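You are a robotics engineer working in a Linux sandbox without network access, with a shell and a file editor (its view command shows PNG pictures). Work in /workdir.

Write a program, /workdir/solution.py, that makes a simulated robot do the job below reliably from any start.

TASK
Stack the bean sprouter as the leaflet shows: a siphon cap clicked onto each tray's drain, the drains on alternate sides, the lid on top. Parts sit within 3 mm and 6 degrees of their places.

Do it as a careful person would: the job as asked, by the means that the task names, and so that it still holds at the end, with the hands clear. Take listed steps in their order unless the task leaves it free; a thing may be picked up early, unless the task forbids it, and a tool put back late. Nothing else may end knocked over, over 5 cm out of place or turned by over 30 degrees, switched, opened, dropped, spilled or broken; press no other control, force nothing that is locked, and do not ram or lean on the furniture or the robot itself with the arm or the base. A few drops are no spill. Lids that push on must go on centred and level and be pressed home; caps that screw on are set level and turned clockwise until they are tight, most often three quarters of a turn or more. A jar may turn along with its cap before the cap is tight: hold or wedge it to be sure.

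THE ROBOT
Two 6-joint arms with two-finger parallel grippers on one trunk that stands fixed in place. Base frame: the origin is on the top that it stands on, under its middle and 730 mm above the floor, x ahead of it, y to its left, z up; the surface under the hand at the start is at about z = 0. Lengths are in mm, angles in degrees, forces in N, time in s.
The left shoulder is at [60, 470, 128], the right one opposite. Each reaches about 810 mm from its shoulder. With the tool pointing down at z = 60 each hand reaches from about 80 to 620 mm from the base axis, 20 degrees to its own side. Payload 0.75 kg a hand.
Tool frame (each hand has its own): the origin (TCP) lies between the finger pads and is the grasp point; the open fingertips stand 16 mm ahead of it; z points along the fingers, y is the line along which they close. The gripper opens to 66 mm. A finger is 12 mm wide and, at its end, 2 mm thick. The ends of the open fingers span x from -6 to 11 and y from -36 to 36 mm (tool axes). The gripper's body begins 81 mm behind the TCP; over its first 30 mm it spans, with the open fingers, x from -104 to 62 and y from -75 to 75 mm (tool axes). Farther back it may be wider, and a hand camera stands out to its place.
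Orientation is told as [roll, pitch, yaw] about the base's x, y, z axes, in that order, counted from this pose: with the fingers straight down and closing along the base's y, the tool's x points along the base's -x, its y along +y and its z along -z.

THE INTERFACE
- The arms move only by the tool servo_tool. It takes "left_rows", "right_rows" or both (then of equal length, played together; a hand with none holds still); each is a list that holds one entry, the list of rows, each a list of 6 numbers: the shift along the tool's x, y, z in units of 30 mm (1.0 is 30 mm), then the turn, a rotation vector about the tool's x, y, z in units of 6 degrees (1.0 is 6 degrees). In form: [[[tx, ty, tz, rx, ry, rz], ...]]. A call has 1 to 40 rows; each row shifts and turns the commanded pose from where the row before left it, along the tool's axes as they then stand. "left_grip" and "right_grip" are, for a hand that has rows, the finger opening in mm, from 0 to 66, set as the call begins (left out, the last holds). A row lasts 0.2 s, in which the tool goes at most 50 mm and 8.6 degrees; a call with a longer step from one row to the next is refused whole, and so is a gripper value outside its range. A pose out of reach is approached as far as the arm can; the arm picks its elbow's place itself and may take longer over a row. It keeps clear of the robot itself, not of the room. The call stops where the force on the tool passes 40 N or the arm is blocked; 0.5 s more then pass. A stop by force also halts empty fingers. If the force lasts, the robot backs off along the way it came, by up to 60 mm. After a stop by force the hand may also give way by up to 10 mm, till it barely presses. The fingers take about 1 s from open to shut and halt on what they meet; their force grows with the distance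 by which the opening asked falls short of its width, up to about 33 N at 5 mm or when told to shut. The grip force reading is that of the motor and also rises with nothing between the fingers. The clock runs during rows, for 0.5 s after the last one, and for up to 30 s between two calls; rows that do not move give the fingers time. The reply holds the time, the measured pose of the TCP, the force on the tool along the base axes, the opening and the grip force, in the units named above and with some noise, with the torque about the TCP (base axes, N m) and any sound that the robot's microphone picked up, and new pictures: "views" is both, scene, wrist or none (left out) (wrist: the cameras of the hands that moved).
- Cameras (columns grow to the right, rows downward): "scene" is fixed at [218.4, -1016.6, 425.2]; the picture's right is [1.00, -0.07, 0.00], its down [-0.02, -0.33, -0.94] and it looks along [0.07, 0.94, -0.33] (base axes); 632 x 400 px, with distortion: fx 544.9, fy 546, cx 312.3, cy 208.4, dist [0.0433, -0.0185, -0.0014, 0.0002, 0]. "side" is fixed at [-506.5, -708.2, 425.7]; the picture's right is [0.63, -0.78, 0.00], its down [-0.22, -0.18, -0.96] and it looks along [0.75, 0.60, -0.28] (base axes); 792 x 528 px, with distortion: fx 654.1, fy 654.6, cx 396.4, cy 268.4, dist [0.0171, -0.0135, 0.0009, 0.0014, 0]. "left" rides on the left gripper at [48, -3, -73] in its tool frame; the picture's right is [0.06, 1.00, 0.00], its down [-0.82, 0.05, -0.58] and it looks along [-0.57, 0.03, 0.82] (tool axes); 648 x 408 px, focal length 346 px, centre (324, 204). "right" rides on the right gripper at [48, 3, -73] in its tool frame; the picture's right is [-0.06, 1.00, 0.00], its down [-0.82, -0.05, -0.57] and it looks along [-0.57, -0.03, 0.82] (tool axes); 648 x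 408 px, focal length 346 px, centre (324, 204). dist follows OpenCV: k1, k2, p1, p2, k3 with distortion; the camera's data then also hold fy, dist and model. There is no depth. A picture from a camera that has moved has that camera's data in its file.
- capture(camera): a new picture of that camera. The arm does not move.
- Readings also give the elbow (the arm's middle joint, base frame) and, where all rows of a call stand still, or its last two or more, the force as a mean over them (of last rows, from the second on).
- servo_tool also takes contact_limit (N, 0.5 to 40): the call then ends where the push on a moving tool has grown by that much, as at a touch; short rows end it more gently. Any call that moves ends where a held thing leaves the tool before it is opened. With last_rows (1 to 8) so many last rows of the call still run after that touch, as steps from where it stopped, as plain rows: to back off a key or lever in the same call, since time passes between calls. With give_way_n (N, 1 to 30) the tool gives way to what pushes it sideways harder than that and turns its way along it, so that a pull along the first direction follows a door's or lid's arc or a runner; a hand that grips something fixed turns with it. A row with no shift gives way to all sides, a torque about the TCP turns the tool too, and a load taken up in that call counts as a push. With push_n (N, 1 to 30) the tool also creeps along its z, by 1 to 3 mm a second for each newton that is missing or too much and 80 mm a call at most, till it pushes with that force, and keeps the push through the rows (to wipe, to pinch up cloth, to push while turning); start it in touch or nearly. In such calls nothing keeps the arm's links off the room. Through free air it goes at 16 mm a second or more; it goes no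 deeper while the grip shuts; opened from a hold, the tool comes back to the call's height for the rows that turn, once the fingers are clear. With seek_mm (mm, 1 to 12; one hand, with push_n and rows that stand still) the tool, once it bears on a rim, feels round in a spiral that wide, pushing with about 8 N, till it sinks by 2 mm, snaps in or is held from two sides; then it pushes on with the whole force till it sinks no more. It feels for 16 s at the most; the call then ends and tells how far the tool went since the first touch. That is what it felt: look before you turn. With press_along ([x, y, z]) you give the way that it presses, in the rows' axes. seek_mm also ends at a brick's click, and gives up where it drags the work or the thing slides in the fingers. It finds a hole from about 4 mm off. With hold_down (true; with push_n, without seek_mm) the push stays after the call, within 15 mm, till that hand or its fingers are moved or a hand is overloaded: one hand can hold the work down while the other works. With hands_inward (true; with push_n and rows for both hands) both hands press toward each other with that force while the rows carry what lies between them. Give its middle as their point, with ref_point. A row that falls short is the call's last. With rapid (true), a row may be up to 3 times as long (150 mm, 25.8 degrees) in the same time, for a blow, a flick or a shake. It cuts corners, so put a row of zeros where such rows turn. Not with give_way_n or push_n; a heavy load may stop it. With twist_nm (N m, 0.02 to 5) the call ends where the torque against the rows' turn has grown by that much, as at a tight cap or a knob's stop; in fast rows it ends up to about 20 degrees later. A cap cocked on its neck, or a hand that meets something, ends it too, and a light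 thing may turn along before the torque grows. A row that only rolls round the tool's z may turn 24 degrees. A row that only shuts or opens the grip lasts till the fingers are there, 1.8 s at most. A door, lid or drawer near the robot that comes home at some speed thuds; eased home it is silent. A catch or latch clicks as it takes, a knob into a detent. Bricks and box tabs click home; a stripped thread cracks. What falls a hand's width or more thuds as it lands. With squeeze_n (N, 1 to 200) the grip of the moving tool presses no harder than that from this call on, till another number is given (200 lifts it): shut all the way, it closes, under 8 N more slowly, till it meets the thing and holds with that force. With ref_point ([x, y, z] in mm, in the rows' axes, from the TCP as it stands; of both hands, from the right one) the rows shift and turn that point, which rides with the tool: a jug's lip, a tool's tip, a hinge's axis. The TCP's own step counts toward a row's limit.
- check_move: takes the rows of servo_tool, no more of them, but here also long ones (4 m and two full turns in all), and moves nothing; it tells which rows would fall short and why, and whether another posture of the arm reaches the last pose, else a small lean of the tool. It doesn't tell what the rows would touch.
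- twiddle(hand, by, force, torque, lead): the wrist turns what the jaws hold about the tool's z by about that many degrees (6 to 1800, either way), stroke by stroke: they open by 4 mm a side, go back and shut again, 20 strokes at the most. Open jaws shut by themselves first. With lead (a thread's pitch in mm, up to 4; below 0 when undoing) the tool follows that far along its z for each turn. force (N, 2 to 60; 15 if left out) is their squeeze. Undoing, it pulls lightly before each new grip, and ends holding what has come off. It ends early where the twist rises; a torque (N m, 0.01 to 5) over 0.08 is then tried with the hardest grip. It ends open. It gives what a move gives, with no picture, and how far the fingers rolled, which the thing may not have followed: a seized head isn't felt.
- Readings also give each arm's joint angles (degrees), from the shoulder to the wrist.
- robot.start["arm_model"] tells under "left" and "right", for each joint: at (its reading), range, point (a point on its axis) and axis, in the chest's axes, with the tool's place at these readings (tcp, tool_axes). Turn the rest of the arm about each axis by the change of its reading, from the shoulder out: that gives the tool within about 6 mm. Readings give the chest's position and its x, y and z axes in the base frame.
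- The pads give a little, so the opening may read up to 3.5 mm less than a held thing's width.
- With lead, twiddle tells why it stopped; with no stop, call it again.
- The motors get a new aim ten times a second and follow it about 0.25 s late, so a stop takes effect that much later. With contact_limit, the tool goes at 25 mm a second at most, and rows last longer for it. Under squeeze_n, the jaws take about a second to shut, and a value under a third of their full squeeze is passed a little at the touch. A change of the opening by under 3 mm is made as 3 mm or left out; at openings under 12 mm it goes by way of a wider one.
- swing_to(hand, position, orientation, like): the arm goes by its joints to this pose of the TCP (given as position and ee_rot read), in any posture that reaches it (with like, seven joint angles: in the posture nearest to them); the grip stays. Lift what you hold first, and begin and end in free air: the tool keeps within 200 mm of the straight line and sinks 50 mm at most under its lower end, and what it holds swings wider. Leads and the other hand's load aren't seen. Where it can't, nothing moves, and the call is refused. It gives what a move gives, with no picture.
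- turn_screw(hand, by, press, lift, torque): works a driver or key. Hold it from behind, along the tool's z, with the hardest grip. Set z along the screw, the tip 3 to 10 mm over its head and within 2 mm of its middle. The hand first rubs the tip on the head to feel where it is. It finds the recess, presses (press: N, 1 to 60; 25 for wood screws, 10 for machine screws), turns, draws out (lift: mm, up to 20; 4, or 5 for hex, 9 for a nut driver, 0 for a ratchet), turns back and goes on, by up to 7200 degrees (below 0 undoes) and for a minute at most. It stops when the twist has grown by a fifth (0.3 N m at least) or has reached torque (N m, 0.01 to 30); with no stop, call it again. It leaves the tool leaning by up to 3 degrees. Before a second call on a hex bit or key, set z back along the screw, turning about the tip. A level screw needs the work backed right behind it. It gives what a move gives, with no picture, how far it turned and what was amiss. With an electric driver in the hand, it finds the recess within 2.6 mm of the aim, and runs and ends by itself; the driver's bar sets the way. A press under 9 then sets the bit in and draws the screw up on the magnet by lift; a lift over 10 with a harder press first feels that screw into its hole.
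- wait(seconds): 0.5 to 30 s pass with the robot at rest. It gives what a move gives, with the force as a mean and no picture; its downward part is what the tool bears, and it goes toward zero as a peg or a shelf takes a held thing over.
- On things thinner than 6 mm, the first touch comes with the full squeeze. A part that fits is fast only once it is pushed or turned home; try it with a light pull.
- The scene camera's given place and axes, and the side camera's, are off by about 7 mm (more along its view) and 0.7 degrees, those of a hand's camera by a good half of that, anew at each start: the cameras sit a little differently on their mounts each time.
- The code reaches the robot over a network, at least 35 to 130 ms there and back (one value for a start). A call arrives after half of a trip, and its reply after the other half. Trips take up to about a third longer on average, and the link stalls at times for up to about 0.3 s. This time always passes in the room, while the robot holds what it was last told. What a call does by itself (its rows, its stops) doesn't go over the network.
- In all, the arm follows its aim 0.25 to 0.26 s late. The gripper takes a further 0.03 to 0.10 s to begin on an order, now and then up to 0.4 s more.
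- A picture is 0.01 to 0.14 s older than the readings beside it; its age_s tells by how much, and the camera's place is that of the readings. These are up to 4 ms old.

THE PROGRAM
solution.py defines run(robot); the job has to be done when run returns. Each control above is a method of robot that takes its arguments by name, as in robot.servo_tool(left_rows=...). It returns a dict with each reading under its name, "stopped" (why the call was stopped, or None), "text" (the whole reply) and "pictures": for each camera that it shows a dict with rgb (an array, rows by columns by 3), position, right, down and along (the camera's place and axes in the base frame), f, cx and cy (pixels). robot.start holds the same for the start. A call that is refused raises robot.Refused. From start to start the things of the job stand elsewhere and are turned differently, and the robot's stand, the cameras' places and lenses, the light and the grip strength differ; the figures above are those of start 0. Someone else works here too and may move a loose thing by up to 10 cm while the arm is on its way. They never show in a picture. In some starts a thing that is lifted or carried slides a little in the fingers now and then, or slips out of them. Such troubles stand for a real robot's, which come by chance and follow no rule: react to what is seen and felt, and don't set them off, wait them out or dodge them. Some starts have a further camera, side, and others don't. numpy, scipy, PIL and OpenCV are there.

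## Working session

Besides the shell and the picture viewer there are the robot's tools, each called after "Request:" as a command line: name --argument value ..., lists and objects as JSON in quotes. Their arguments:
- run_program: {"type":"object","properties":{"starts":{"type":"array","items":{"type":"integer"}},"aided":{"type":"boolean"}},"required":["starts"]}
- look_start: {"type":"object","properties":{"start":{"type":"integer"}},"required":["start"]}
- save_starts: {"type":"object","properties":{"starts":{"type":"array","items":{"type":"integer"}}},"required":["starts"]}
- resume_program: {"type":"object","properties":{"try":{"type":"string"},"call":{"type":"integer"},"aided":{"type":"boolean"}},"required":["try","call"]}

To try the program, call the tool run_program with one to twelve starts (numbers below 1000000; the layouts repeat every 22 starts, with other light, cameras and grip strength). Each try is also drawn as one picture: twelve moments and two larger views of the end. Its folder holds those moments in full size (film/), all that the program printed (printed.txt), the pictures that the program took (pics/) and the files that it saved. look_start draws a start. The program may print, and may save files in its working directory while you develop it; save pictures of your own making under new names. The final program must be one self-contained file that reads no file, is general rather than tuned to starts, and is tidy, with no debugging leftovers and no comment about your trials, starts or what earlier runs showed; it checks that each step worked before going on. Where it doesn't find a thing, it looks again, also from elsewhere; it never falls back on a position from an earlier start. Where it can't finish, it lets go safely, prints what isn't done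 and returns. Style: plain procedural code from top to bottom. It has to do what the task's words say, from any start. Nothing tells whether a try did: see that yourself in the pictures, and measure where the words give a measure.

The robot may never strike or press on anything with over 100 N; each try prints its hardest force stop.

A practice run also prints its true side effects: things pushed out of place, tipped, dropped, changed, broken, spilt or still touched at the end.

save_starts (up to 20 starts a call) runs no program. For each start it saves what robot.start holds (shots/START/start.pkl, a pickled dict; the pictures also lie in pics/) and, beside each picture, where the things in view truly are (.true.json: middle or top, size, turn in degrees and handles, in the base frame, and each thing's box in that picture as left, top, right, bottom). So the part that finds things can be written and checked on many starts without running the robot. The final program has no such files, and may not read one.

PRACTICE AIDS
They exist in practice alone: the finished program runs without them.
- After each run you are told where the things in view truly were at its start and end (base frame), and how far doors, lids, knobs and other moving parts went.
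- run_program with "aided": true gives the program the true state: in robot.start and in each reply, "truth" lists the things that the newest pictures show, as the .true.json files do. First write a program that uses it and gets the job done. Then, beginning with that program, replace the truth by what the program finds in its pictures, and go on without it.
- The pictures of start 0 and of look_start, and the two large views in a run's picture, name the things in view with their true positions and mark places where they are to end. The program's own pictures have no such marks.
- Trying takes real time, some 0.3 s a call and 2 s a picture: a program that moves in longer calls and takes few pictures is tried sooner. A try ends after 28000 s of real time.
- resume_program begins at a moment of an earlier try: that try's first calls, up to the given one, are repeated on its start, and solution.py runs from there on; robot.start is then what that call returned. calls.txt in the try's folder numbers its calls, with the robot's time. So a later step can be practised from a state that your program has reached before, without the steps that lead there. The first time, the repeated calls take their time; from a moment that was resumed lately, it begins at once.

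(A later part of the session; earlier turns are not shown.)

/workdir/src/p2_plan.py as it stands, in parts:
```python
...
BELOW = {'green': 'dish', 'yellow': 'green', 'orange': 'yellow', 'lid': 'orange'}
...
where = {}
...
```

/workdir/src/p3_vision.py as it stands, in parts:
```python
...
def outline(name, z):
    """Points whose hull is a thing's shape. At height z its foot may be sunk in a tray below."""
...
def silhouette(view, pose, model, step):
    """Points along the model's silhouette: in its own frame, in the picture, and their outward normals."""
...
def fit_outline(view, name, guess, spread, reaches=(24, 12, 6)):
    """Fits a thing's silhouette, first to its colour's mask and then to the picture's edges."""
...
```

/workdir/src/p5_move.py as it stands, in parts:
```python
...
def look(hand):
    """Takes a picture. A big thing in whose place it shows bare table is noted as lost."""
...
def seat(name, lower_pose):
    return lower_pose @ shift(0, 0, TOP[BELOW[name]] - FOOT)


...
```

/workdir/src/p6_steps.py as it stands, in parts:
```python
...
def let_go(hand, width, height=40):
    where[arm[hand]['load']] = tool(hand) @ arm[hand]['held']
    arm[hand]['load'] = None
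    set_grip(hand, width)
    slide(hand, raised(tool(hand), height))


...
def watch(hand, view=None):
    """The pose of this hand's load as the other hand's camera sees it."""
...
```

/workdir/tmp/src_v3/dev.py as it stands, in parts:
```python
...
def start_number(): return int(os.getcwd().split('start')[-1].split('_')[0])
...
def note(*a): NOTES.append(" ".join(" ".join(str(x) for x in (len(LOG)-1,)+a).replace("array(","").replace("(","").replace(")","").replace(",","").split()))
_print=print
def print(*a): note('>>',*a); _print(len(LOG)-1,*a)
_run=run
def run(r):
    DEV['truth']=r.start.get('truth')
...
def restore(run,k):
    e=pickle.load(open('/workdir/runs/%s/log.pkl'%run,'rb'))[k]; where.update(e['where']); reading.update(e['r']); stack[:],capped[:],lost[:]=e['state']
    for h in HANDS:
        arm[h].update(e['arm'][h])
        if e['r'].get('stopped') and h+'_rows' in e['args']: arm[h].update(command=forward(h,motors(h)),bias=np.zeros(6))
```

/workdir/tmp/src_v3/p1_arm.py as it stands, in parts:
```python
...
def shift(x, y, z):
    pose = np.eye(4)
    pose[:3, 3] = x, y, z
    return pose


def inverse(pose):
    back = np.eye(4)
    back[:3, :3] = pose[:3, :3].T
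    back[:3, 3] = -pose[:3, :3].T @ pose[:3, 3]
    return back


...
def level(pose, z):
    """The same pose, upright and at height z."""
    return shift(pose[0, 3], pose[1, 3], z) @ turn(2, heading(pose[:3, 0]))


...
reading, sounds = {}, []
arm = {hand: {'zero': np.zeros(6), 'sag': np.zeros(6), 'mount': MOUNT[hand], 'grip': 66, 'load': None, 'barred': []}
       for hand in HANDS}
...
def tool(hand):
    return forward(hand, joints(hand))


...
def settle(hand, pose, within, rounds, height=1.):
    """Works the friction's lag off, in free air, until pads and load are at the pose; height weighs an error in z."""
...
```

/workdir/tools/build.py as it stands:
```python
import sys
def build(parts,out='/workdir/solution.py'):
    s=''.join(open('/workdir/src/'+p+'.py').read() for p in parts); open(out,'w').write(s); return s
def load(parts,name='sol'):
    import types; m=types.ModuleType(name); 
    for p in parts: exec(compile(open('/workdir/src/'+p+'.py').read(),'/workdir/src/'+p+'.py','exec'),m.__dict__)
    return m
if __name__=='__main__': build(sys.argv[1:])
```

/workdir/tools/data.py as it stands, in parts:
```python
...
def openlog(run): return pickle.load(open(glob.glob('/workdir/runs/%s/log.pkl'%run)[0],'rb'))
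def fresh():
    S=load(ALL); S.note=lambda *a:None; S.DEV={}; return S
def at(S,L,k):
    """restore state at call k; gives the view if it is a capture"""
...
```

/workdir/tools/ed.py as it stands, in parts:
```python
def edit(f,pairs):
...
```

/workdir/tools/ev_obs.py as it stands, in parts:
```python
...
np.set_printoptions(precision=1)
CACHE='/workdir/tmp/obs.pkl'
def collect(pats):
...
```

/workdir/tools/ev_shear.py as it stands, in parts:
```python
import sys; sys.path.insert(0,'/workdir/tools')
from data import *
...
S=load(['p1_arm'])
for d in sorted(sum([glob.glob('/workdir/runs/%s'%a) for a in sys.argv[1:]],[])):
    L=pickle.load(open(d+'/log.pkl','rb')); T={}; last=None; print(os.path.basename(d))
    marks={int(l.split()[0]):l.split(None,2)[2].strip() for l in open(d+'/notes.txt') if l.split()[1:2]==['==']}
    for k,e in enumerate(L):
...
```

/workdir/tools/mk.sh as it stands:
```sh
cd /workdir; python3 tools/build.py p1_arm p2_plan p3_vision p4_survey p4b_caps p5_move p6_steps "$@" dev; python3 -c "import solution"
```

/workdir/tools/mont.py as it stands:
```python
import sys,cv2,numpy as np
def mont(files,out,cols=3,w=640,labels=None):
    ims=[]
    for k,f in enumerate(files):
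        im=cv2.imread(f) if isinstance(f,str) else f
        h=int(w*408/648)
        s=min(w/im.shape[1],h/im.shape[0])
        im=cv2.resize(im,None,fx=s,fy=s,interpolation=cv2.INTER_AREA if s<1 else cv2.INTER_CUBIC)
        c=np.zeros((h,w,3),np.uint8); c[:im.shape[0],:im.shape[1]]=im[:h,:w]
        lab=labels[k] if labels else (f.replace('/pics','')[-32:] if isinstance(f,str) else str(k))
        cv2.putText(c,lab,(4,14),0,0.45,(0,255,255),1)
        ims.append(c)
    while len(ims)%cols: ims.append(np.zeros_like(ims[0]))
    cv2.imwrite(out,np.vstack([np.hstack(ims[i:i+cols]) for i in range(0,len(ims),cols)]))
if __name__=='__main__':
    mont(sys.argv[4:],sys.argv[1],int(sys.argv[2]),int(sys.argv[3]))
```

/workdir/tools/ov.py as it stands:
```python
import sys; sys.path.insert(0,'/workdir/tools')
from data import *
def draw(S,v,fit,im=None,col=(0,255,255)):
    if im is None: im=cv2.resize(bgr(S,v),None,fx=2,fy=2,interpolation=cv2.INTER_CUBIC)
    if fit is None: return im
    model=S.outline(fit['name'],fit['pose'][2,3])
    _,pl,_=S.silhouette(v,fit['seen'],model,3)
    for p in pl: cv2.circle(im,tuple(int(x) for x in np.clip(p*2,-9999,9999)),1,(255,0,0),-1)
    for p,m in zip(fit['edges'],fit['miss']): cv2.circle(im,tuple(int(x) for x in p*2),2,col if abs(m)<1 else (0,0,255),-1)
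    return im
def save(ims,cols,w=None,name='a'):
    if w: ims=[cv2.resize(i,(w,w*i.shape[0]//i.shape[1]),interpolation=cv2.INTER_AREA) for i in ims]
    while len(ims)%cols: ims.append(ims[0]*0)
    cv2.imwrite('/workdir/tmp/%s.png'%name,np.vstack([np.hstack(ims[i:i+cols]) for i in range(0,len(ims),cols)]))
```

View /workdir/tmp/a.png

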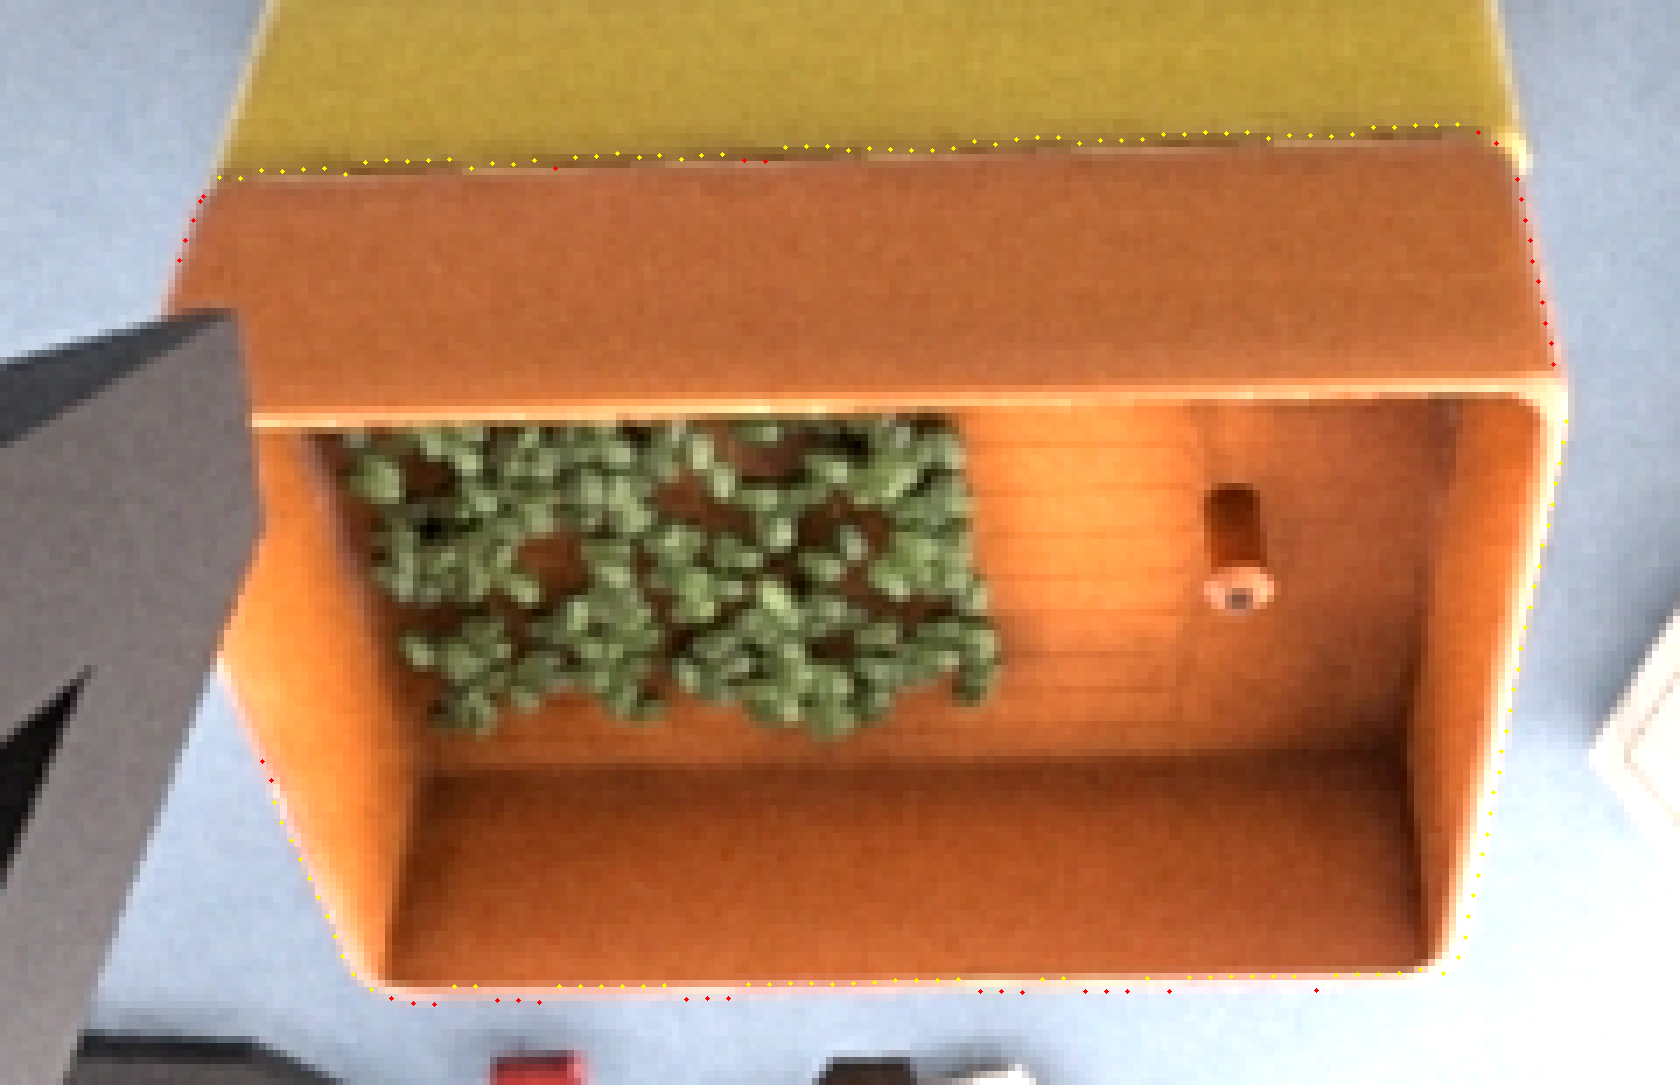

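```bash
cd /workdir; export OMP_NUM_THREADS=1; cat tools/ev_shear.py; cat > tmp/t2.py <<'E'
import sys; sys.path.insert(0,'/workdir/tools')
from data import *
import re
for d in sorted(glob.glob('/workdir/runs/%s'%sys.argv[1])):
    L=pickle.load(open(d+'/log.pkl','rb')); notes={}
    for l in open(d+'/notes.txt'):
        if l.split()[0].isdigit(): notes.setdefault(int(l.split()[0]),[]).append(l.strip().split(' ',1)[1])
    print(d); T={}
    for k,e in enumerate(L):
        for t in e['r'].get('truth') or []:
            for n in ('dish','green','yellow','orange','lid'):
                if n in t['name']: T[n]=t
        if e['name']=='capture' and e['tag'] in('set lid','after lid','ref lid'):
            c=np.array(T['dish']['centre'])
            print(' ',k,c[:2],' '.join('%d,%d'%tuple(np.subtract(T[n]['centre'],c)[:2]) for n in ('green','yellow','orange','lid')),'z',T['lid']['centre'][2],'|',' ; '.join(notes.get(k,[]))[:130])
E
python3 tmp/t2.py '023_start[2578]'; python3 tmp/t2.py '023_start10'
```

```text
import sys; sys.path.insert(0,'/workdir/tools')
from data import *
import os
np.set_printoptions(precision=0)
S=load(['p1_arm'])
for d in sorted(sum([glob.glob('/workdir/runs/%s'%a) for a in sys.argv[1:]],[])):
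    L=pickle.load(open(d+'/log.pkl','rb')); T={}; last=None; print(os.path.basename(d))
    marks={int(l.split()[0]):l.split(None,2)[2].strip() for l in open(d+'/notes.txt') if l.split()[1:2]==['==']}
    for k,e in enumerate(L):
        for t in e['r'].get('truth') or []:
            for n in ('dish','green','yellow','orange','lid'):
                if n in t['name']: T[n]=t
        if k in marks or k==len(L)-1:
            if 'dish' not in T: continue
            D=T['dish']; s=''
            for n in ('green','yellow','orange','lid'):
                if n in T and T[n]['centre'][2]>50:
                    o=np.subtract(T[n]['centre'],D['centre']); s+=' %s(%+d %+d z%d y%+d t%d)'%(n[0],o[0],o[1],T[n]['centre'][2],(T[n]['yaw']-D['yaw']+90)%180-90,T[n]['tilt'])
            if s: print('  ',k,'dish',D['centre'][:2],D['yaw'],s)
/workdir/runs/023_start2
  406 [243. -51.] 0,0 0,-2 1,-2 91,-435 z 39.0 | ref [-1.1 -0.2 1. 0.2 0.1 -0.1] 0.71 0.71
  408 [243. -51.] 0,0 0,-2 1,-2 2,-6 z 209.0 | part [ 2.3 6.6 32.6 0.8 0.4 -1. ] 0.85 'gap 33.8'
  412 [243. -51.] 0,0 0,-2 1,-2 -1,-1 z 188.0 | part [ 1.3 0.6 11.8 0. 0.5 0.1] 0.8 'gap 12.4'
  415 [243. -51.] 0,0 0,-2 1,-2 -1,-1 z 188.0 | part [ 1.2 0.3 11.8 -0.4 0.4 0.1] 0.8 'gap 12.7'
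  418 [243. -51.] 0,0 0,-2 0,-1 0,-1 z 176.0 | part [ 0.7 0.9 -0.6 -0.1 -0.4 0.1] 0.75 'gap 0.2'
  419 [243. -51.] 0,0 0,-2 0,-1 0,-1 z 176.0 | part [ 0.6 0.9 -0.6 -0.1 -0.4 0.1] 0.75 'gap 0.1' ; base [ 0.3 1.6 -120. ] 0.33
  421 [243. -51.] 0,0 1,0 0,1 0,3 z 174.0 | part [-2.4 -1.2 -2.1 -0.6 0.7 -0.1] 0.72 'gap 1.7' ; base [ 1. -1.8 -120. ] 0.32
  426 [243. -51.] 0,1 1,1 2,1 3,1 z 174.0 | part [-3.6 1.9 -2.4 -0.7 0.3 -0.2] 1.0 'gap 3.1' ; == clear the hands
/workdir/runs/023_start5
  363 [230. -21.] 1,0 1,0 0,1 37,-415 z 38.0 | ref [ 1.6 -0.1 0.5 0.1 -0.1 -0.1] 0.69 0.65
  365 [230. -21.] 1,0 1,0 0,1 -2,2 z 187.0 | part [ 3.6 -2.1 17. -2.1 3.2 0.7] 0.6 'gap 23.1'
  369 [230. -21.] 0,0 0,0 -1,-1 -5,-6 z 183.0 | part [-4.2 1.3 12.6 -0.2 -0.6 0.1] 0.65 'gap 13.6'
  375 [230. -21.] 0,0 0,0 -1,-1 -3,-2 z 183.0 | part [-1.1 0.3 12.5 -0.1 -0.4 -0.1] 0.68 'gap 13.2'
  377 [230. -21.] 0,0 0,-1 -1,-2 -3,-1 z 177.0 | part [-3.4 4.7 2. 1.7 0.8 -1. ] 0.78 'gap 4.8'
  380 [230. -21.] 1,1 1,2 2,2 3,3 z 174.0 | part [ 1.7 -1.5 -0.7 -0.3 -0.5 0.1] 0.78 'gap 1.3'
  381 [230. -21.] 1,1 1,2 2,2 3,3 z 174.0 | part [ 1.8 -1.6 -0.7 -0.3 -0.5 0.1] 0.78 'gap 1.4' ; base [ -2.4 -1.8 -120. ] 0.48
  384 [230. -21.] 1,1 1,2 1,3 0,4 z 174.0 | part [ 2.1 2. -0.8 -0.3 -0.3 0.3] 0.78 'gap 1.9' ; base [ 1. -2.6 -120. ] 0.47
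  389 [230. -21.] 1,1 0,2 0,3 -1,4 z 174.0 | part [ 2.1 2.4 -1.2 -0.3 -0.1 0.3] 0.85 'gap 2.2' ; == clear the hands
/workdir/runs/023_start7
  420 [293.  -4.] -1,-1 -2,-1 -1,-2 135,-436 z 38.0 | ref [-1.8 0.5 -0. -0. -0.2 0.4] 0.9 0.9
  422 [293.  -4.] -1,-1 -2,-1 -1,-2 -3,-3 z 207.0 | part [-3.6 2.4 32.3 -1.3 0.7 -0.4] 0.52 'gap 34.4'
  426 [293.  -4.] -1,-1 -2,-1 -1,-2 -2,-2 z 185.0 | part [-2.4 1. 10.1 -0.2 -0.1 0.1] 0.52 'gap 10.4'
  431 [293.  -4.] -1,-1 -2,-1 -1,-2 -1,0 z 188.0 | part [ 0.1 0.2 12.9 -0.1 -0.9 -0.2] 0.52 'gap 14.1'
  434 [293.  -4.] -1,-1 -2,-1 -1,-2 -1,0 z 176.0 | part [-0.5 0.1 0.5 0.2 0.7 0.1] 0.55 'gap 1.6'
  435 [293.  -4.] -1,-1 -2,-1 -1,-2 -1,0 z 176.0 | part [-0.5 -0.3 0.4 -0.3 0.6 0.5] 0.57 'gap 1.4' ; base [ 0.3 2.2 -120. ] 0.24
  438 [293.  -4.] -1,1 -1,1 0,1 1,0 z 179.0 | part [ 0.1 -2.8 3.9 -0.5 -0.2 0. ] 0.57 'gap 4.5' ; base [ -1.8 4.3 -120. ] 0.27
  443 [293.  -4.] -1,1 0,2 0,2 0,3 z 174.0 | part [ 3. -1.4 -1.9 -0.5 -0.5 -0.5] 1.0 'gap 2.3' ; == clear the hands
/workdir/runs/023_start8
  394 [296. -17.] -1,-1 -2,-2 -2,-2 -23,-443 z 38.0 | ref [-1.1 -1.1 1.1 0. -0.1 -1.4] 0.46 0.46
  396 [296. -17.] -1,-1 -2,-2 -2,-2 -8,0 z 208.0 | part [-0.5 3.5 32.3 -1.2 1.7 -0.8] 0.55 'gap 35.6'
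  400 [296. -17.] -1,-1 -2,-2 -2,-2 -6,-3 z 188.0 | part [-3.1 1.7 12. -0.1 -0.5 -0.2] 0.5 'gap 12.8'
  404 [296. -17.] -1,-1 -2,-2 -2,-2 -4,0 z 188.0 | part [-0. 0.3 11.4 -0.5 -0.4 0.2] 0.55 'gap 12.3'
  406 [296. -17.] -1,-1 -2,-2 -2,-2 -6,2 z 180.0 | part [ 2.3 2.1 3.6 -0.3 0.2 0.4] 0.55 'gap 4.2'
  409 [296. -17.] 0,1 0,1 -1,2 -2,3 z 177.0 | part [ 2.4 -1.9 -0.4 0.3 0.2 0.4] 0.55 'gap 2.0'
  410 [296. -17.] 0,1 0,1 -1,2 -2,3 z 177.0 | part [ 2.4 -1.7 -0.5 0.6 0.1 0.2] 0.55 'gap 1.9' ; base None
  413 [296. -17.] 0,1 0,1 -1,2 -2,3 z 174.0 | part [ 2.2 -2.3 -3.4 -0.5 0.2 0.7] 0.78 'gap 2.2' ; == clear the hands
/workdir/runs/023_start10
  400 [205.  10.] 0,-1 0,-2 -1,-2 186,-429 z 38.0 | ref [-0.5 0.1 -0.5 0. -0.2 0.4] 0.82 0.82
  402 [205.  10.] 0,-1 0,-2 -1,-2 1,-3 z 205.0 | part [-3.5 -2. 30.3 -1.8 0.7 0.4] 0.5 'gap 32.9'
  406 [205.  10.] 0,-1 0,-2 -1,-2 1,-2 z 187.0 | part [-2.5 -0.5 12. 0.6 -0.4 -0.9] 0.48 'gap 13.1'
  414 [205.  10.] 0,-1 0,-2 -1,-2 1,-1 z 189.0 | part [-1.9 0.2 12.9 0.2 -0.4 -0.1] 0.55 'gap 13.6'
  416 [205.  10.] 0,-1 0,-2 -1,-2 2,2 z 178.0 | part [ 1.3 -0.2 2. -0.5 -1.3 0.2] 0.5 'gap 4.2'
  419 [205.  10.] 1,0 1,1 0,2 0,4 z 175.0 | part [ 2.4 2.3 -0.7 -0.5 -0.1 0.7] 0.55 'gap 2.3'
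  420 [205.  10.] 1,0 1,1 1,2 0,4 z 175.0 | part [ 2.7 2.1 -0.6 -0.7 -0.1 0.9] 0.55 'gap 2.4' ; base None
  423 [205.  10.] 1,0 1,1 0,2 0,4 z 174.0 | part [ 4. 2.6 -0.6 -0.4 -0.5 0.3] 0.92 'gap 3.8' ; == clear the hands
```

```bash
cd /workdir; cat src/x_press.py; cat tools/calls.py; cat tools/ed.py; grep -n "lid" runs/023_start5/notes.txt | head; head -3 runs/023_start5/calls.txt; sed -n 378,384p runs/023_start5/calls.txt | cut -c1-150
```

```text
def run(r):
    global robot
    robot=r; restore('015_start3',115); h='right'; st=arm[h]; P=tool(h)
    cap=carry(P@st['held'],[0,0,11.5]); note('cap top',cap)
    let_go(h,28,20); look('left'); look(h); set_grip(h,0)
    tip=shift(3.4,0,16); T=shift(*cap)@shift(*-P[:3,3])@P@inverse(tip)
    settle(h,raised(T,5),.7,6); look(h)
    q0=motors(h); lower(h,T[2,3]-1)
    for k in range(22):
        send(h,[raised(st['command'],-1),raised(st['command'],-2),raised(st['command'],-2)])
        q=motors(h); note(carry(tool(h)@tip,[0,0,0])-cap,np.round(100*(solve(h,st['command'])-q)).astype(int),reading['right_contact_force'],extra())
        if reading['stopped'] or reading['right_contact_force'][2]>35: break
    look('left'); look(h)
    slide(h,raised(T,40)); look('left'); look(h)
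import sys,glob,pickle; sys.path.insert(0,'/workdir/tools')
from data import *
S=load(['p1_arm']); L=pickle.load(open(glob.glob('/workdir/runs/%s/log.pkl'%sys.argv[1])[0],'rb')); np.set_printoptions(precision=0)
names=sys.argv[4:]
for k in range(int(sys.argv[2]),min(int(sys.argv[3]),len(L))):
    e=L[k]; r=e['r']; t=' '.join('%s%s y%d t%d'%(n,np.array(x['centre']),x['yaw'],x['tilt']) for n in names for x in r.get('truth',[]) if n in x['name'])
    if e['name']=='capture': print(k,'cap',e['args']['camera'],e['tag'],t); continue
    h='left' if 'left_rows' in e['args'] else 'right'; q=np.delete(r[h+'_joint angles'],2)
    print(k,h[0],len(e['args'][h+'_rows'][0]),np.array(r[h+'_position']),q,'cmd',S.solve(h,e['cmd'][h]),'g%.1f'%r[h+'_grip_width'],np.array(r[h+'_contact_force']),t,(r['stopped'] or '')[:60])
def edit(f,pairs):
    p='/workdir/src/'+f+'.py'; s=open(p).read()
    for a,b in pairs:
        if isinstance(a,tuple):
            i=s.index(a[0]); j=s.index(a[1],i) if a[1] else len(s); s=s[:i]+b+s[j:]
        else:
            assert a in s,(f,a); s=s.replace(a,b)
    open(p,'w').write(s)
96:348 == put the lid on
97:352 look lid [ 0. 0.5 0.6 -0.2 -0.2 0.1] 0.99 0.78 -0.2
100:361 grip lid 15.0 [ 0.7 0.7 -0. ]
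1 2.3 s servo_tool
2 4.3 s servo_tool
3 7.1 s servo_tool
378 833.1 s servo_tool
379 838.9 s servo_tool
380 839.0 s capture
381 839.1 s capture
382 847.9 s servo_tool
383 848.9 s servo_tool
384 849.0 s capture
```

```bash
cd /workdir; cat > src/x_straight.py <<'E'
def shear():
    T={n:t for t in DEV['truth'] for n in ('dish','green','yellow','orange','lid') if n in t['name']}
    c=np.array(T['dish']['centre'])
    return '%s '%c[:2]+' '.join('%d:%d'%tuple(np.subtract(T[n]['centre'],c)[:2]) for n in ('green','yellow','orange','lid'))+' z%d t%d,%d,%d'%(T['lid']['centre'][2],T['lid']['tilt'],T['orange']['tilt'],T['green']['tilt'])
def run(r):
    global robot
    st=start_number(); k={5:380,8:409,10:419,2:418,7:434}[st]
    robot=r; restore('023_start%d'%st,k); hand='right'; state=arm[hand]
    DEV['goal']=seat('lid',where['orange'])
    lid=watch(hand); note('begin',shear())
    centre=level(lid,seat('lid',where['orange'])[2,3]+2.5)
    for off in ((0,0),(3,-2),(-3,0)):
        c=centre@shift(*off,0)
        for swing in (6,-5,4,-3,2,-1,0):
            P=c@shift(swing,swing,0)
            settle(hand,P@inverse(state['held']),.7,5,.4)
            look('left'); note(swing,(tool(hand)@state['held']-P)[:3,3],shear())
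    let_go(hand,40); look('left'); note('end',shear())
E
sh tools/mk.sh x_straight
```

```text
(no output)
```

Request:
resume_program --try "023_start5" --call 380 --aided true

```text
start 5: the program crashed; ended at 839 s after 1 calls; force stops 0; side effects: sp lid is still touched; picture: runs/024_start5/film.png
truly, at the start (base frame, mm): sprouter drip dish middle [230.0, -21.0, 23.0], turned -95.0 degrees; green sprouting tray middle [211.0, 204.0, 23.0], turned 178.0 degrees; yellow sprouting tray middle [293.0, 388.0, 23.0], turned 157.0 degrees; orange sprouting tray middle [175.0, -225.0, 23.0], turned 174.0 degrees; vented sprouter lid middle [269.0, -434.0, 15.0], turned -174.0 degrees; siphon cap middle [400.0, -344.0, 9.0], turned -38.0 degrees; siphon cap middle [247.0, -526.0, 9.0], turned 110.0 degrees; siphon cap middle [178.0, -336.0, 9.0], turned -23.0 degrees; peg rack middle [314.0, -334.0, 9.0], turned -90.0 degrees; red plug middle [245.0, -720.0, 8.0], turned -90.0 degrees
truly, at the end (base frame, mm): sprouter drip dish middle [230.0, -21.0, 23.0], turned -95.0 degrees; green sprouting tray middle [231.0, -20.0, 62.0], turned -95.0 degrees; yellow sprouting tray middle [231.0, -19.0, 102.0], turned 85.0 degrees; orange sprouting tray middle [232.0, -19.0, 142.0], turned -95.0 degrees; vented sprouter lid middle [233.0, -18.0, 174.0], turned -95.0 degrees; siphon cap middle [227.0, -65.0, 60.0], turned 8.0 degrees; siphon cap middle [236.0, 26.0, 100.0], turned 26.0 degrees; leaflet middle [534.0, -26.0, 133.0], turned -108.0 degrees; peg rack middle [313.0, -333.0, 9.0], turned -89.0 degrees
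Traceback (most recent call last):
  File "solution.py", line 1908, in run
    try: _run(Logged(r))
         ~~~~^^^^^^^^^^^
  File "solution.py", line 1869, in run
    lid=watch(hand); note('begin',shear())
  File "solution.py", line 1540, in watch
    pose = fit_part(view or look(OTHER[hand]), state['load'], tool(hand) @ state['held'])
                            ~~~~^^^^^^^^^^^^^
  File "solution.py", line 1076, in look
    view = view_of(hand, robot.capture(camera=hand))
  File "solution.py", line 482, in view_of
    'q': solve(hand, camera @ inverse(MOUNT[hand])), 'width': opening(hand), 'masks': {}}
                                                              ~~~~~~~^^^^^^
  File "solution.py", line 177, in opening
    return reading[hand + '_grip_width']
           ~~~~~~~^^^^^^^^^^^^^^^^^^^^^^
KeyError: 'left_grip_width'
```

```bash
cd /workdir; cat $(ls -d runs/* | tail -1)/notes.txt
```

```text
1 Traceback most recent call last: File "solution.py" line 1908 in run try: _runLoggedr ~~~~^^^^^^^^^^^ File "solution.py" line 1869 in run lid=watchhand; note'begin'shear File "solution.py" line 1540 in watch pose = fit_partview or lookOTHER[hand] state['load'] toolhand @ state['held'] ~~~~^^^^^^^^^^^^^ File "solution.py" line 1076 in look view = view_ofhand robot.capturecamera=hand File "solution.py" line 482 in view_of 'q': solvehand camera @ inverseMOUNT[hand] 'width': openinghand 'masks': {}} ~~~~~~~^^^^^^ File "solution.py" line 177 in opening return reading[hand + '_grip_width'] ~~~~~~~^^^^^^^^^^^^^^^^^^^^^^ KeyError: 'left_grip_width'
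```

```bash
cd /workdir; python3 - <<'E'
import sys; sys.path.insert(0,'tools')
from ed import edit
edit('dev',[("e=pickle.load(open('/workdir/runs/%s/log.pkl'%run,'rb'))[k]; where.update(e['where']); reading.update(e['r']);","L=pickle.load(open('/workdir/runs/%s/log.pkl'%run,'rb')); e=L[k]; where.update(e['where']); reading.update([x for x in L[:k+1] if x['name']!='capture'][-1]['r']);")])
E
sh tools/mk.sh x_straight
```

```text
(no output)
```

Request:
resume_program --try "023_start5" --call 380 --aided true

```text
start 5: the program ran to its end; ended at 947 s after 122 calls; force stops 0; side effects: none; picture: runs/025_start5/film.png
truly, at the start (base frame, mm): sprouter drip dish middle [230.0, -21.0, 23.0], turned -95.0 degrees; green sprouting tray middle [211.0, 204.0, 23.0], turned 178.0 degrees; yellow sprouting tray middle [293.0, 388.0, 23.0], turned 157.0 degrees; orange sprouting tray middle [175.0, -225.0, 23.0], turned 174.0 degrees; vented sprouter lid middle [269.0, -434.0, 15.0], turned -174.0 degrees; siphon cap middle [400.0, -344.0, 9.0], turned -38.0 degrees; siphon cap middle [247.0, -526.0, 9.0], turned 110.0 degrees; siphon cap middle [178.0, -336.0, 9.0], turned -23.0 degrees; peg rack middle [314.0, -334.0, 9.0], turned -90.0 degrees; red plug middle [245.0, -720.0, 8.0], turned -90.0 degrees
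truly, at the end (base frame, mm): sprouter drip dish middle [230.0, -21.0, 23.0], turned -95.0 degrees; green sprouting tray middle [231.0, -21.0, 62.0], turned -95.0 degrees; yellow sprouting tray middle [232.0, -21.0, 102.0], turned 85.0 degrees; orange sprouting tray middle [232.0, -20.0, 142.0], turned -95.0 degrees; vented sprouter lid middle [233.0, -21.0, 174.0], turned -96.0 degrees; leaflet middle [534.0, -26.0, 133.0], turned -108.0 degrees; peg rack middle [313.0, -333.0, 9.0], turned -89.0 degrees
```

```bash
cd /workdir; cat $(ls -d runs/* | tail -1)/notes.txt
```

```text
1 part [ -2.1 1.5 -0.5 -0.6 0.7 -179.9] 0.78 'gap 1.6'
1 begin [230. -21.] 1:1 1:2 2:2 3:3 z174 t000
7 6 [-0.1 0. -0.5] [230. -21.] 0:2 -1:4 -1:7 -2:9 z177 t222
13 -5 [-2.1 0.9 0.5] [230. -21.] 1:1 3:1 4:1 6:-2 z178 t211
19 4 [ 1.1 -0.6 -0.4] [230. -21.] 1:1 2:3 1:4 1:6 z177 t210
25 -3 [-1.5 -0.1 0.4] [230. -21.] 2:1 2:2 3:3 4:-1 z178 t200
31 2 [ 0.1 -0.1 -0.3] [230. -21.] 2:1 3:2 2:3 2:5 z177 t200
37 -1 [-0.1 -0.3 -0.1] [230. -21.] 2:1 3:2 3:3 4:1 z177 t200
43 0 [-0.6 -0.5 -0.1] [230. -21.] 2:1 3:2 3:3 3:2 z178 t200
49 6 [ 2.6 -0.4 -0. ] [230. -20.] 2:3 3:5 4:8 3:10 z178 t122
55 -5 [-1.8 0.7 -0.6] [230. -21.] 2:1 4:2 7:2 8:1 z177 t122
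61 4 [ 0.7 0.5 -0.7] [230. -21.] 1:1 2:2 2:2 3:11 z177 t200
67 -3 [-2.1 -0. -0.2] [230. -21.] 2:1 3:2 5:2 6:3 z178 t211
73 2 [ 1.3 0.2 -0.3] [230. -21.] 1:1 3:2 4:2 5:9 z178 t200
79 -1 [-1.5 -1.9 -0.2] [230. -21.] 2:1 3:2 4:2 5:3 z178 t200
85 0 [0.5 0.6 0.4] [230. -21.] 2:1 3:2 4:2 6:7 z178 t200
90 6 [-0.1 -0.3 0.1] [230. -21.] 0:1 0:2 -1:3 -2:6 z178 t200
96 -5 [ 2.9 -1. 1.7] [230. -21.] 1:-1 2:-2 3:-3 11:-6 z179 t100
100 4 [ 0.5 -0.2 -0.8] [230. -21.] 0:1 1:2 1:3 0:4 z177 t100
106 -3 [-0.2 -0.4 1.3] [230. -21.] 1:0 2:-1 3:-2 6:-3 z179 t100
112 2 [0.5 0.9 0.3] [230. -21.] 1:0 2:0 2:1 2:3 z178 t100
116 -1 [-0.3 0.4 0.2] [230. -21.] 1:0 2:0 2:1 4:-1 z178 t100
119 0 [0.1 0.2 0.8] [230. -21.] 1:0 2:0 2:1 3:0 z179 t100
122 end [230. -21.] 1:0 2:0 2:1 3:0 z174 t000
```

```bash
cd /workdir; export OMP_NUM_THREADS=1; cat > tmp/t3.py <<'E'
import sys; sys.path.insert(0,'/workdir/tools')
from ov import *
S=fresh(); ims=[]
for run,k in (('023_start8',410),('023_start10',420),('023_start7',435),('023_start2',421)):
    L=openlog(run); v=at(S,L,k); im=None
    for n in ('dish','green','yellow','orange'):
        f=S.fit_outline(v,n,S.where[n],(5,5,.05,.02,.02,1),(12,6))
        print(run,n,f and ('%.2f'%f['match'],f['pose'][:3,3]))
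        if n in('green',): im=draw(S,v,f,im)
    ims.append(im[:560,250:1050])
save(ims,2)
E
python3 tmp/t3.py
```

```text
023_start8 dish None
023_start8 green None
023_start8 yellow ('0.29', array([301.11, -16.37,  79.  ]))
023_start8 orange ('0.30', array([300.43, -15.13, 119.  ]))
023_start10 dish None
023_start10 green None
023_start10 yellow ('0.39', array([206.27,  12.57,  79.  ]))
023_start10 orange ('0.38', array([205.68,  12.96, 119.  ]))
023_start7 dish None
023_start7 green ('0.26', array([295.55,   0.18,  39.  ]))
023_start7 yellow ('0.34', array([294.9 ,  -0.98,  79.  ]))
023_start7 orange ('0.31', array([295.01,  -0.48, 119.  ]))
023_start2 dish ('0.19', array([243.5, -45.8,  -0. ]))
023_start2 green ('0.30', array([243.29, -48.58,  39.  ]))
023_start2 yellow ('0.35', array([243.69, -49.1 ,  79.  ]))
023_start2 orange ('0.31', array([243.6 , -48.05, 119.  ]))
```

View /workdir/tmp/a.png

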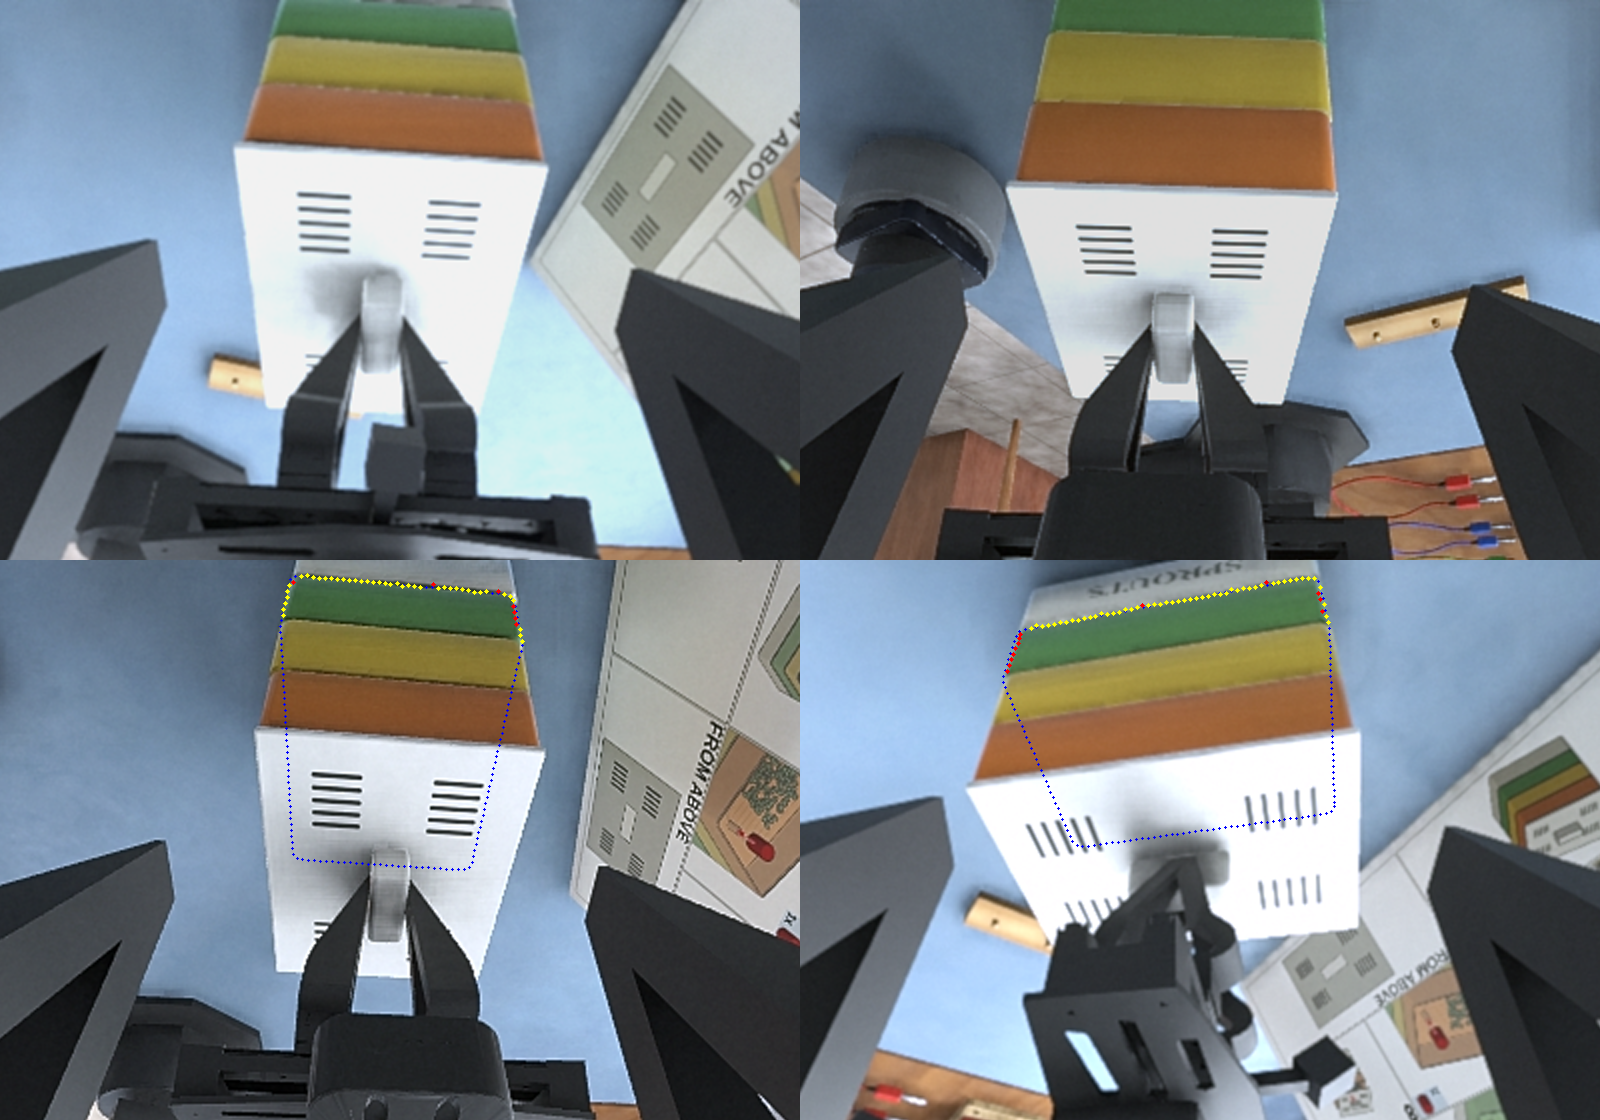

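```bash
cd /workdir; export OMP_NUM_THREADS=1; time python3 tools/ev_obs.py q; cat tools/ev_look.py; time python3 tools/ev_look.py q
```

```text
('after', 'green') 8 mean [2.23, -0.16, 0.04, 1.05, 0.96] sd [0.68, 0.38, 0.57, 0.69, 0.03] min match 0.89
('after', 'lid') 7 mean [1.59, 0.24, -1.53, 0.92, 0.88] sd [0.95, 0.88, 0.94, 0.47, 0.09] min match 0.75
('after', 'orange') 8 mean [-1.13, 0.14, 0.48, 0.93, 0.77] sd [1.43, 0.64, 1.06, 0.42, 0.05] min match 0.68
('after', 'yellow') 8 mean [-0.04, -0.07, 0.13, 0.29, 0.97] sd [0.63, 0.64, 0.24, 0.23, 0.03] min match 0.88
('ref', 'green') 8 mean 0.86 sd 0.08 min match 0.70
('ref', 'lid') 7 mean 0.77 sd 0.11 min match 0.53
('ref', 'orange') 9 mean 0.86 sd 0.17 min match 0.40
('ref', 'yellow') 8 mean 0.97 sd 0.03 min match 0.90
('set', 'green') 42 mean [2.31, -0.3, 0.29, 0.06, 0.87] sd [0.86, 0.46, 0.67, 0.72, 0.03] min match 0.79
('set', 'lid') 43 mean [1.66, 0.15, -1.02, 0.07, 0.67] sd [1.91, 0.84, 1.61, 0.74, 0.12] min match 0.47
('set', 'orange') 42 mean [-0.06, 0.19, 0.22, 0.08, 0.71] sd [1.56, 0.67, 1.01, 0.77, 0.1] min match 0.42
('set', 'yellow') 39 mean [0.16, 0.08, 0.36, -0.18, 0.87] sd [0.62, 0.52, 0.42, 0.5, 0.06] min match 0.67
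import sys; sys.path.insert(0,'/workdir/tools')
from ov import *
import os
CACHE='/workdir/tmp/look.pkl'
def collect(pats):
    out=[]
    for d in sorted(sum([glob.glob('/workdir/runs/%s'%a) for a in pats],[])):
        L=pickle.load(open(d+'/log.pkl','rb')); name=None; seen=set()
        for l in open(d+'/notes.txt'):
            w=l.split()
            if w[1:2]==['look']: name=w[2]
            elif not(w[1:2]==['above'] and w[2]!='cap'): continue
            if (name,w[1]) in seen: continue
            seen.add((name,w[1])); k=j=int(w[0])
            while L[j]['name']=='capture': j-=1
            out.append((os.path.basename(d),k,w[1],name,[{**L[j],'r':{a:b for a,b in L[j]['r'].items() if a!='pictures'}},L[k]]))
    return out
def looks(S,verbose=False):
    res={}
    for run,k,kind,name,L in pickle.load(open(CACHE,'rb')):
        v=at(S,L,1); g=S.level(S.where[name],0)
        fit=S.fit_outline(v,name,g,(15,15,4,1.5,1.5,8),(45,24,12,6)) if kind=='look' else S.fit_outline(v,name,g,(8,8,2,1,1,4),(20,10,6))
        if not fit or np.linalg.norm(fit['pose'][:3,3]-g[:3,3])>15: continue
        r=[fit['pose'][2,3],S.lean(fit['pose']),fit['match']]; res.setdefault((kind,name),[]).append(r)
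        if verbose: print(run,k,kind,name,np.round(r,2))
    for key,r in sorted(res.items()):
        r=np.array(r); print(key,len(r),'mean',np.round(r.mean(0),2).tolist(),'sd',np.round(r.std(0),2).tolist(),'min match %.2f'%r[:,-1].min())
if __name__=='__main__':
    if sys.argv[1]=='collect': pickle.dump(collect(sys.argv[2:]),open(CACHE,'wb'))
    else: looks(fresh(),sys.argv[1]=='v')
('above', 'green') 11 mean [0.35, 0.24, 0.91] sd [0.51, 0.14, 0.09] min match 0.72
('above', 'lid') 5 mean [0.3, 0.43, 1.0] sd [0.73, 0.06, 0.0] min match 0.99
('above', 'orange') 6 mean [-0.11, 0.35, 0.94] sd [0.57, 0.09, 0.11] min match 0.69
('above', 'yellow') 8 mean [0.88, 0.32, 0.92] sd [0.69, 0.17, 0.08] min match 0.78
('look', 'green') 14 mean [0.13, 0.77, 0.88] sd [0.86, 0.55, 0.11] min match 0.70
('look', 'lid') 5 mean [0.43, 0.49, 0.97] sd [0.45, 0.14, 0.05] min match 0.87
('look', 'orange') 7 mean [0.25, 1.18, 0.98] sd [0.42, 0.08, 0.01] min match 0.97
('look', 'yellow') 8 mean [1.26, 0.48, 0.98] sd [0.8, 0.19, 0.03] min match 0.91
real	0m4.328s
user	0m3.827s
sys	0m0.480s

real	0m1.456s
user	0m1.279s
sys	0m0.176s
```

```bash
cd /workdir; export OMP_NUM_THREADS=1; cat > tmp/t4.py <<'E'
import sys; sys.path.insert(0,'/workdir/tools')
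from ov import *
S=fresh(); D=pickle.load(open('/workdir/tmp/obs.pkl','rb')); ims=[]
want=sys.argv[1]
for run,k,L,T in D:
    kind,name=L[1]['tag'].split()
    if kind!='ref' or S.BELOW[name]!=want: continue
    v=at(S,L,1); f=S.fit_outline(v,want,S.where[want],(8,8,3,.15,.15,5))
    _,pl,_=S.silhouette(v,f['seen'],S.outline(want,f['pose'][2,3]),3)
    x0,y0=(pl.min(0)-12).astype(int).clip(0); x0=int(pl[:,0].mean()-115); Z=2.8
    im=cv2.resize(v['rgb'][y0:y0+170,x0:x0+230,::-1],None,fx=Z,fy=Z,interpolation=cv2.INTER_CUBIC)
    for p,m in zip(f['edges'],f['miss']): cv2.circle(im,tuple(int(x) for x in (p-[x0,y0])*Z),1,(0,0,0) if abs(m)<1 else (0,0,255),-1)
    cv2.putText(im,run+':%d %.2f'%(k,f['match']),(5,16),0,.5,(0,0,255),1); ims.append(im)
save(ims,3)
E
python3 tmp/t4.py orange
```

```text
(no output)
```

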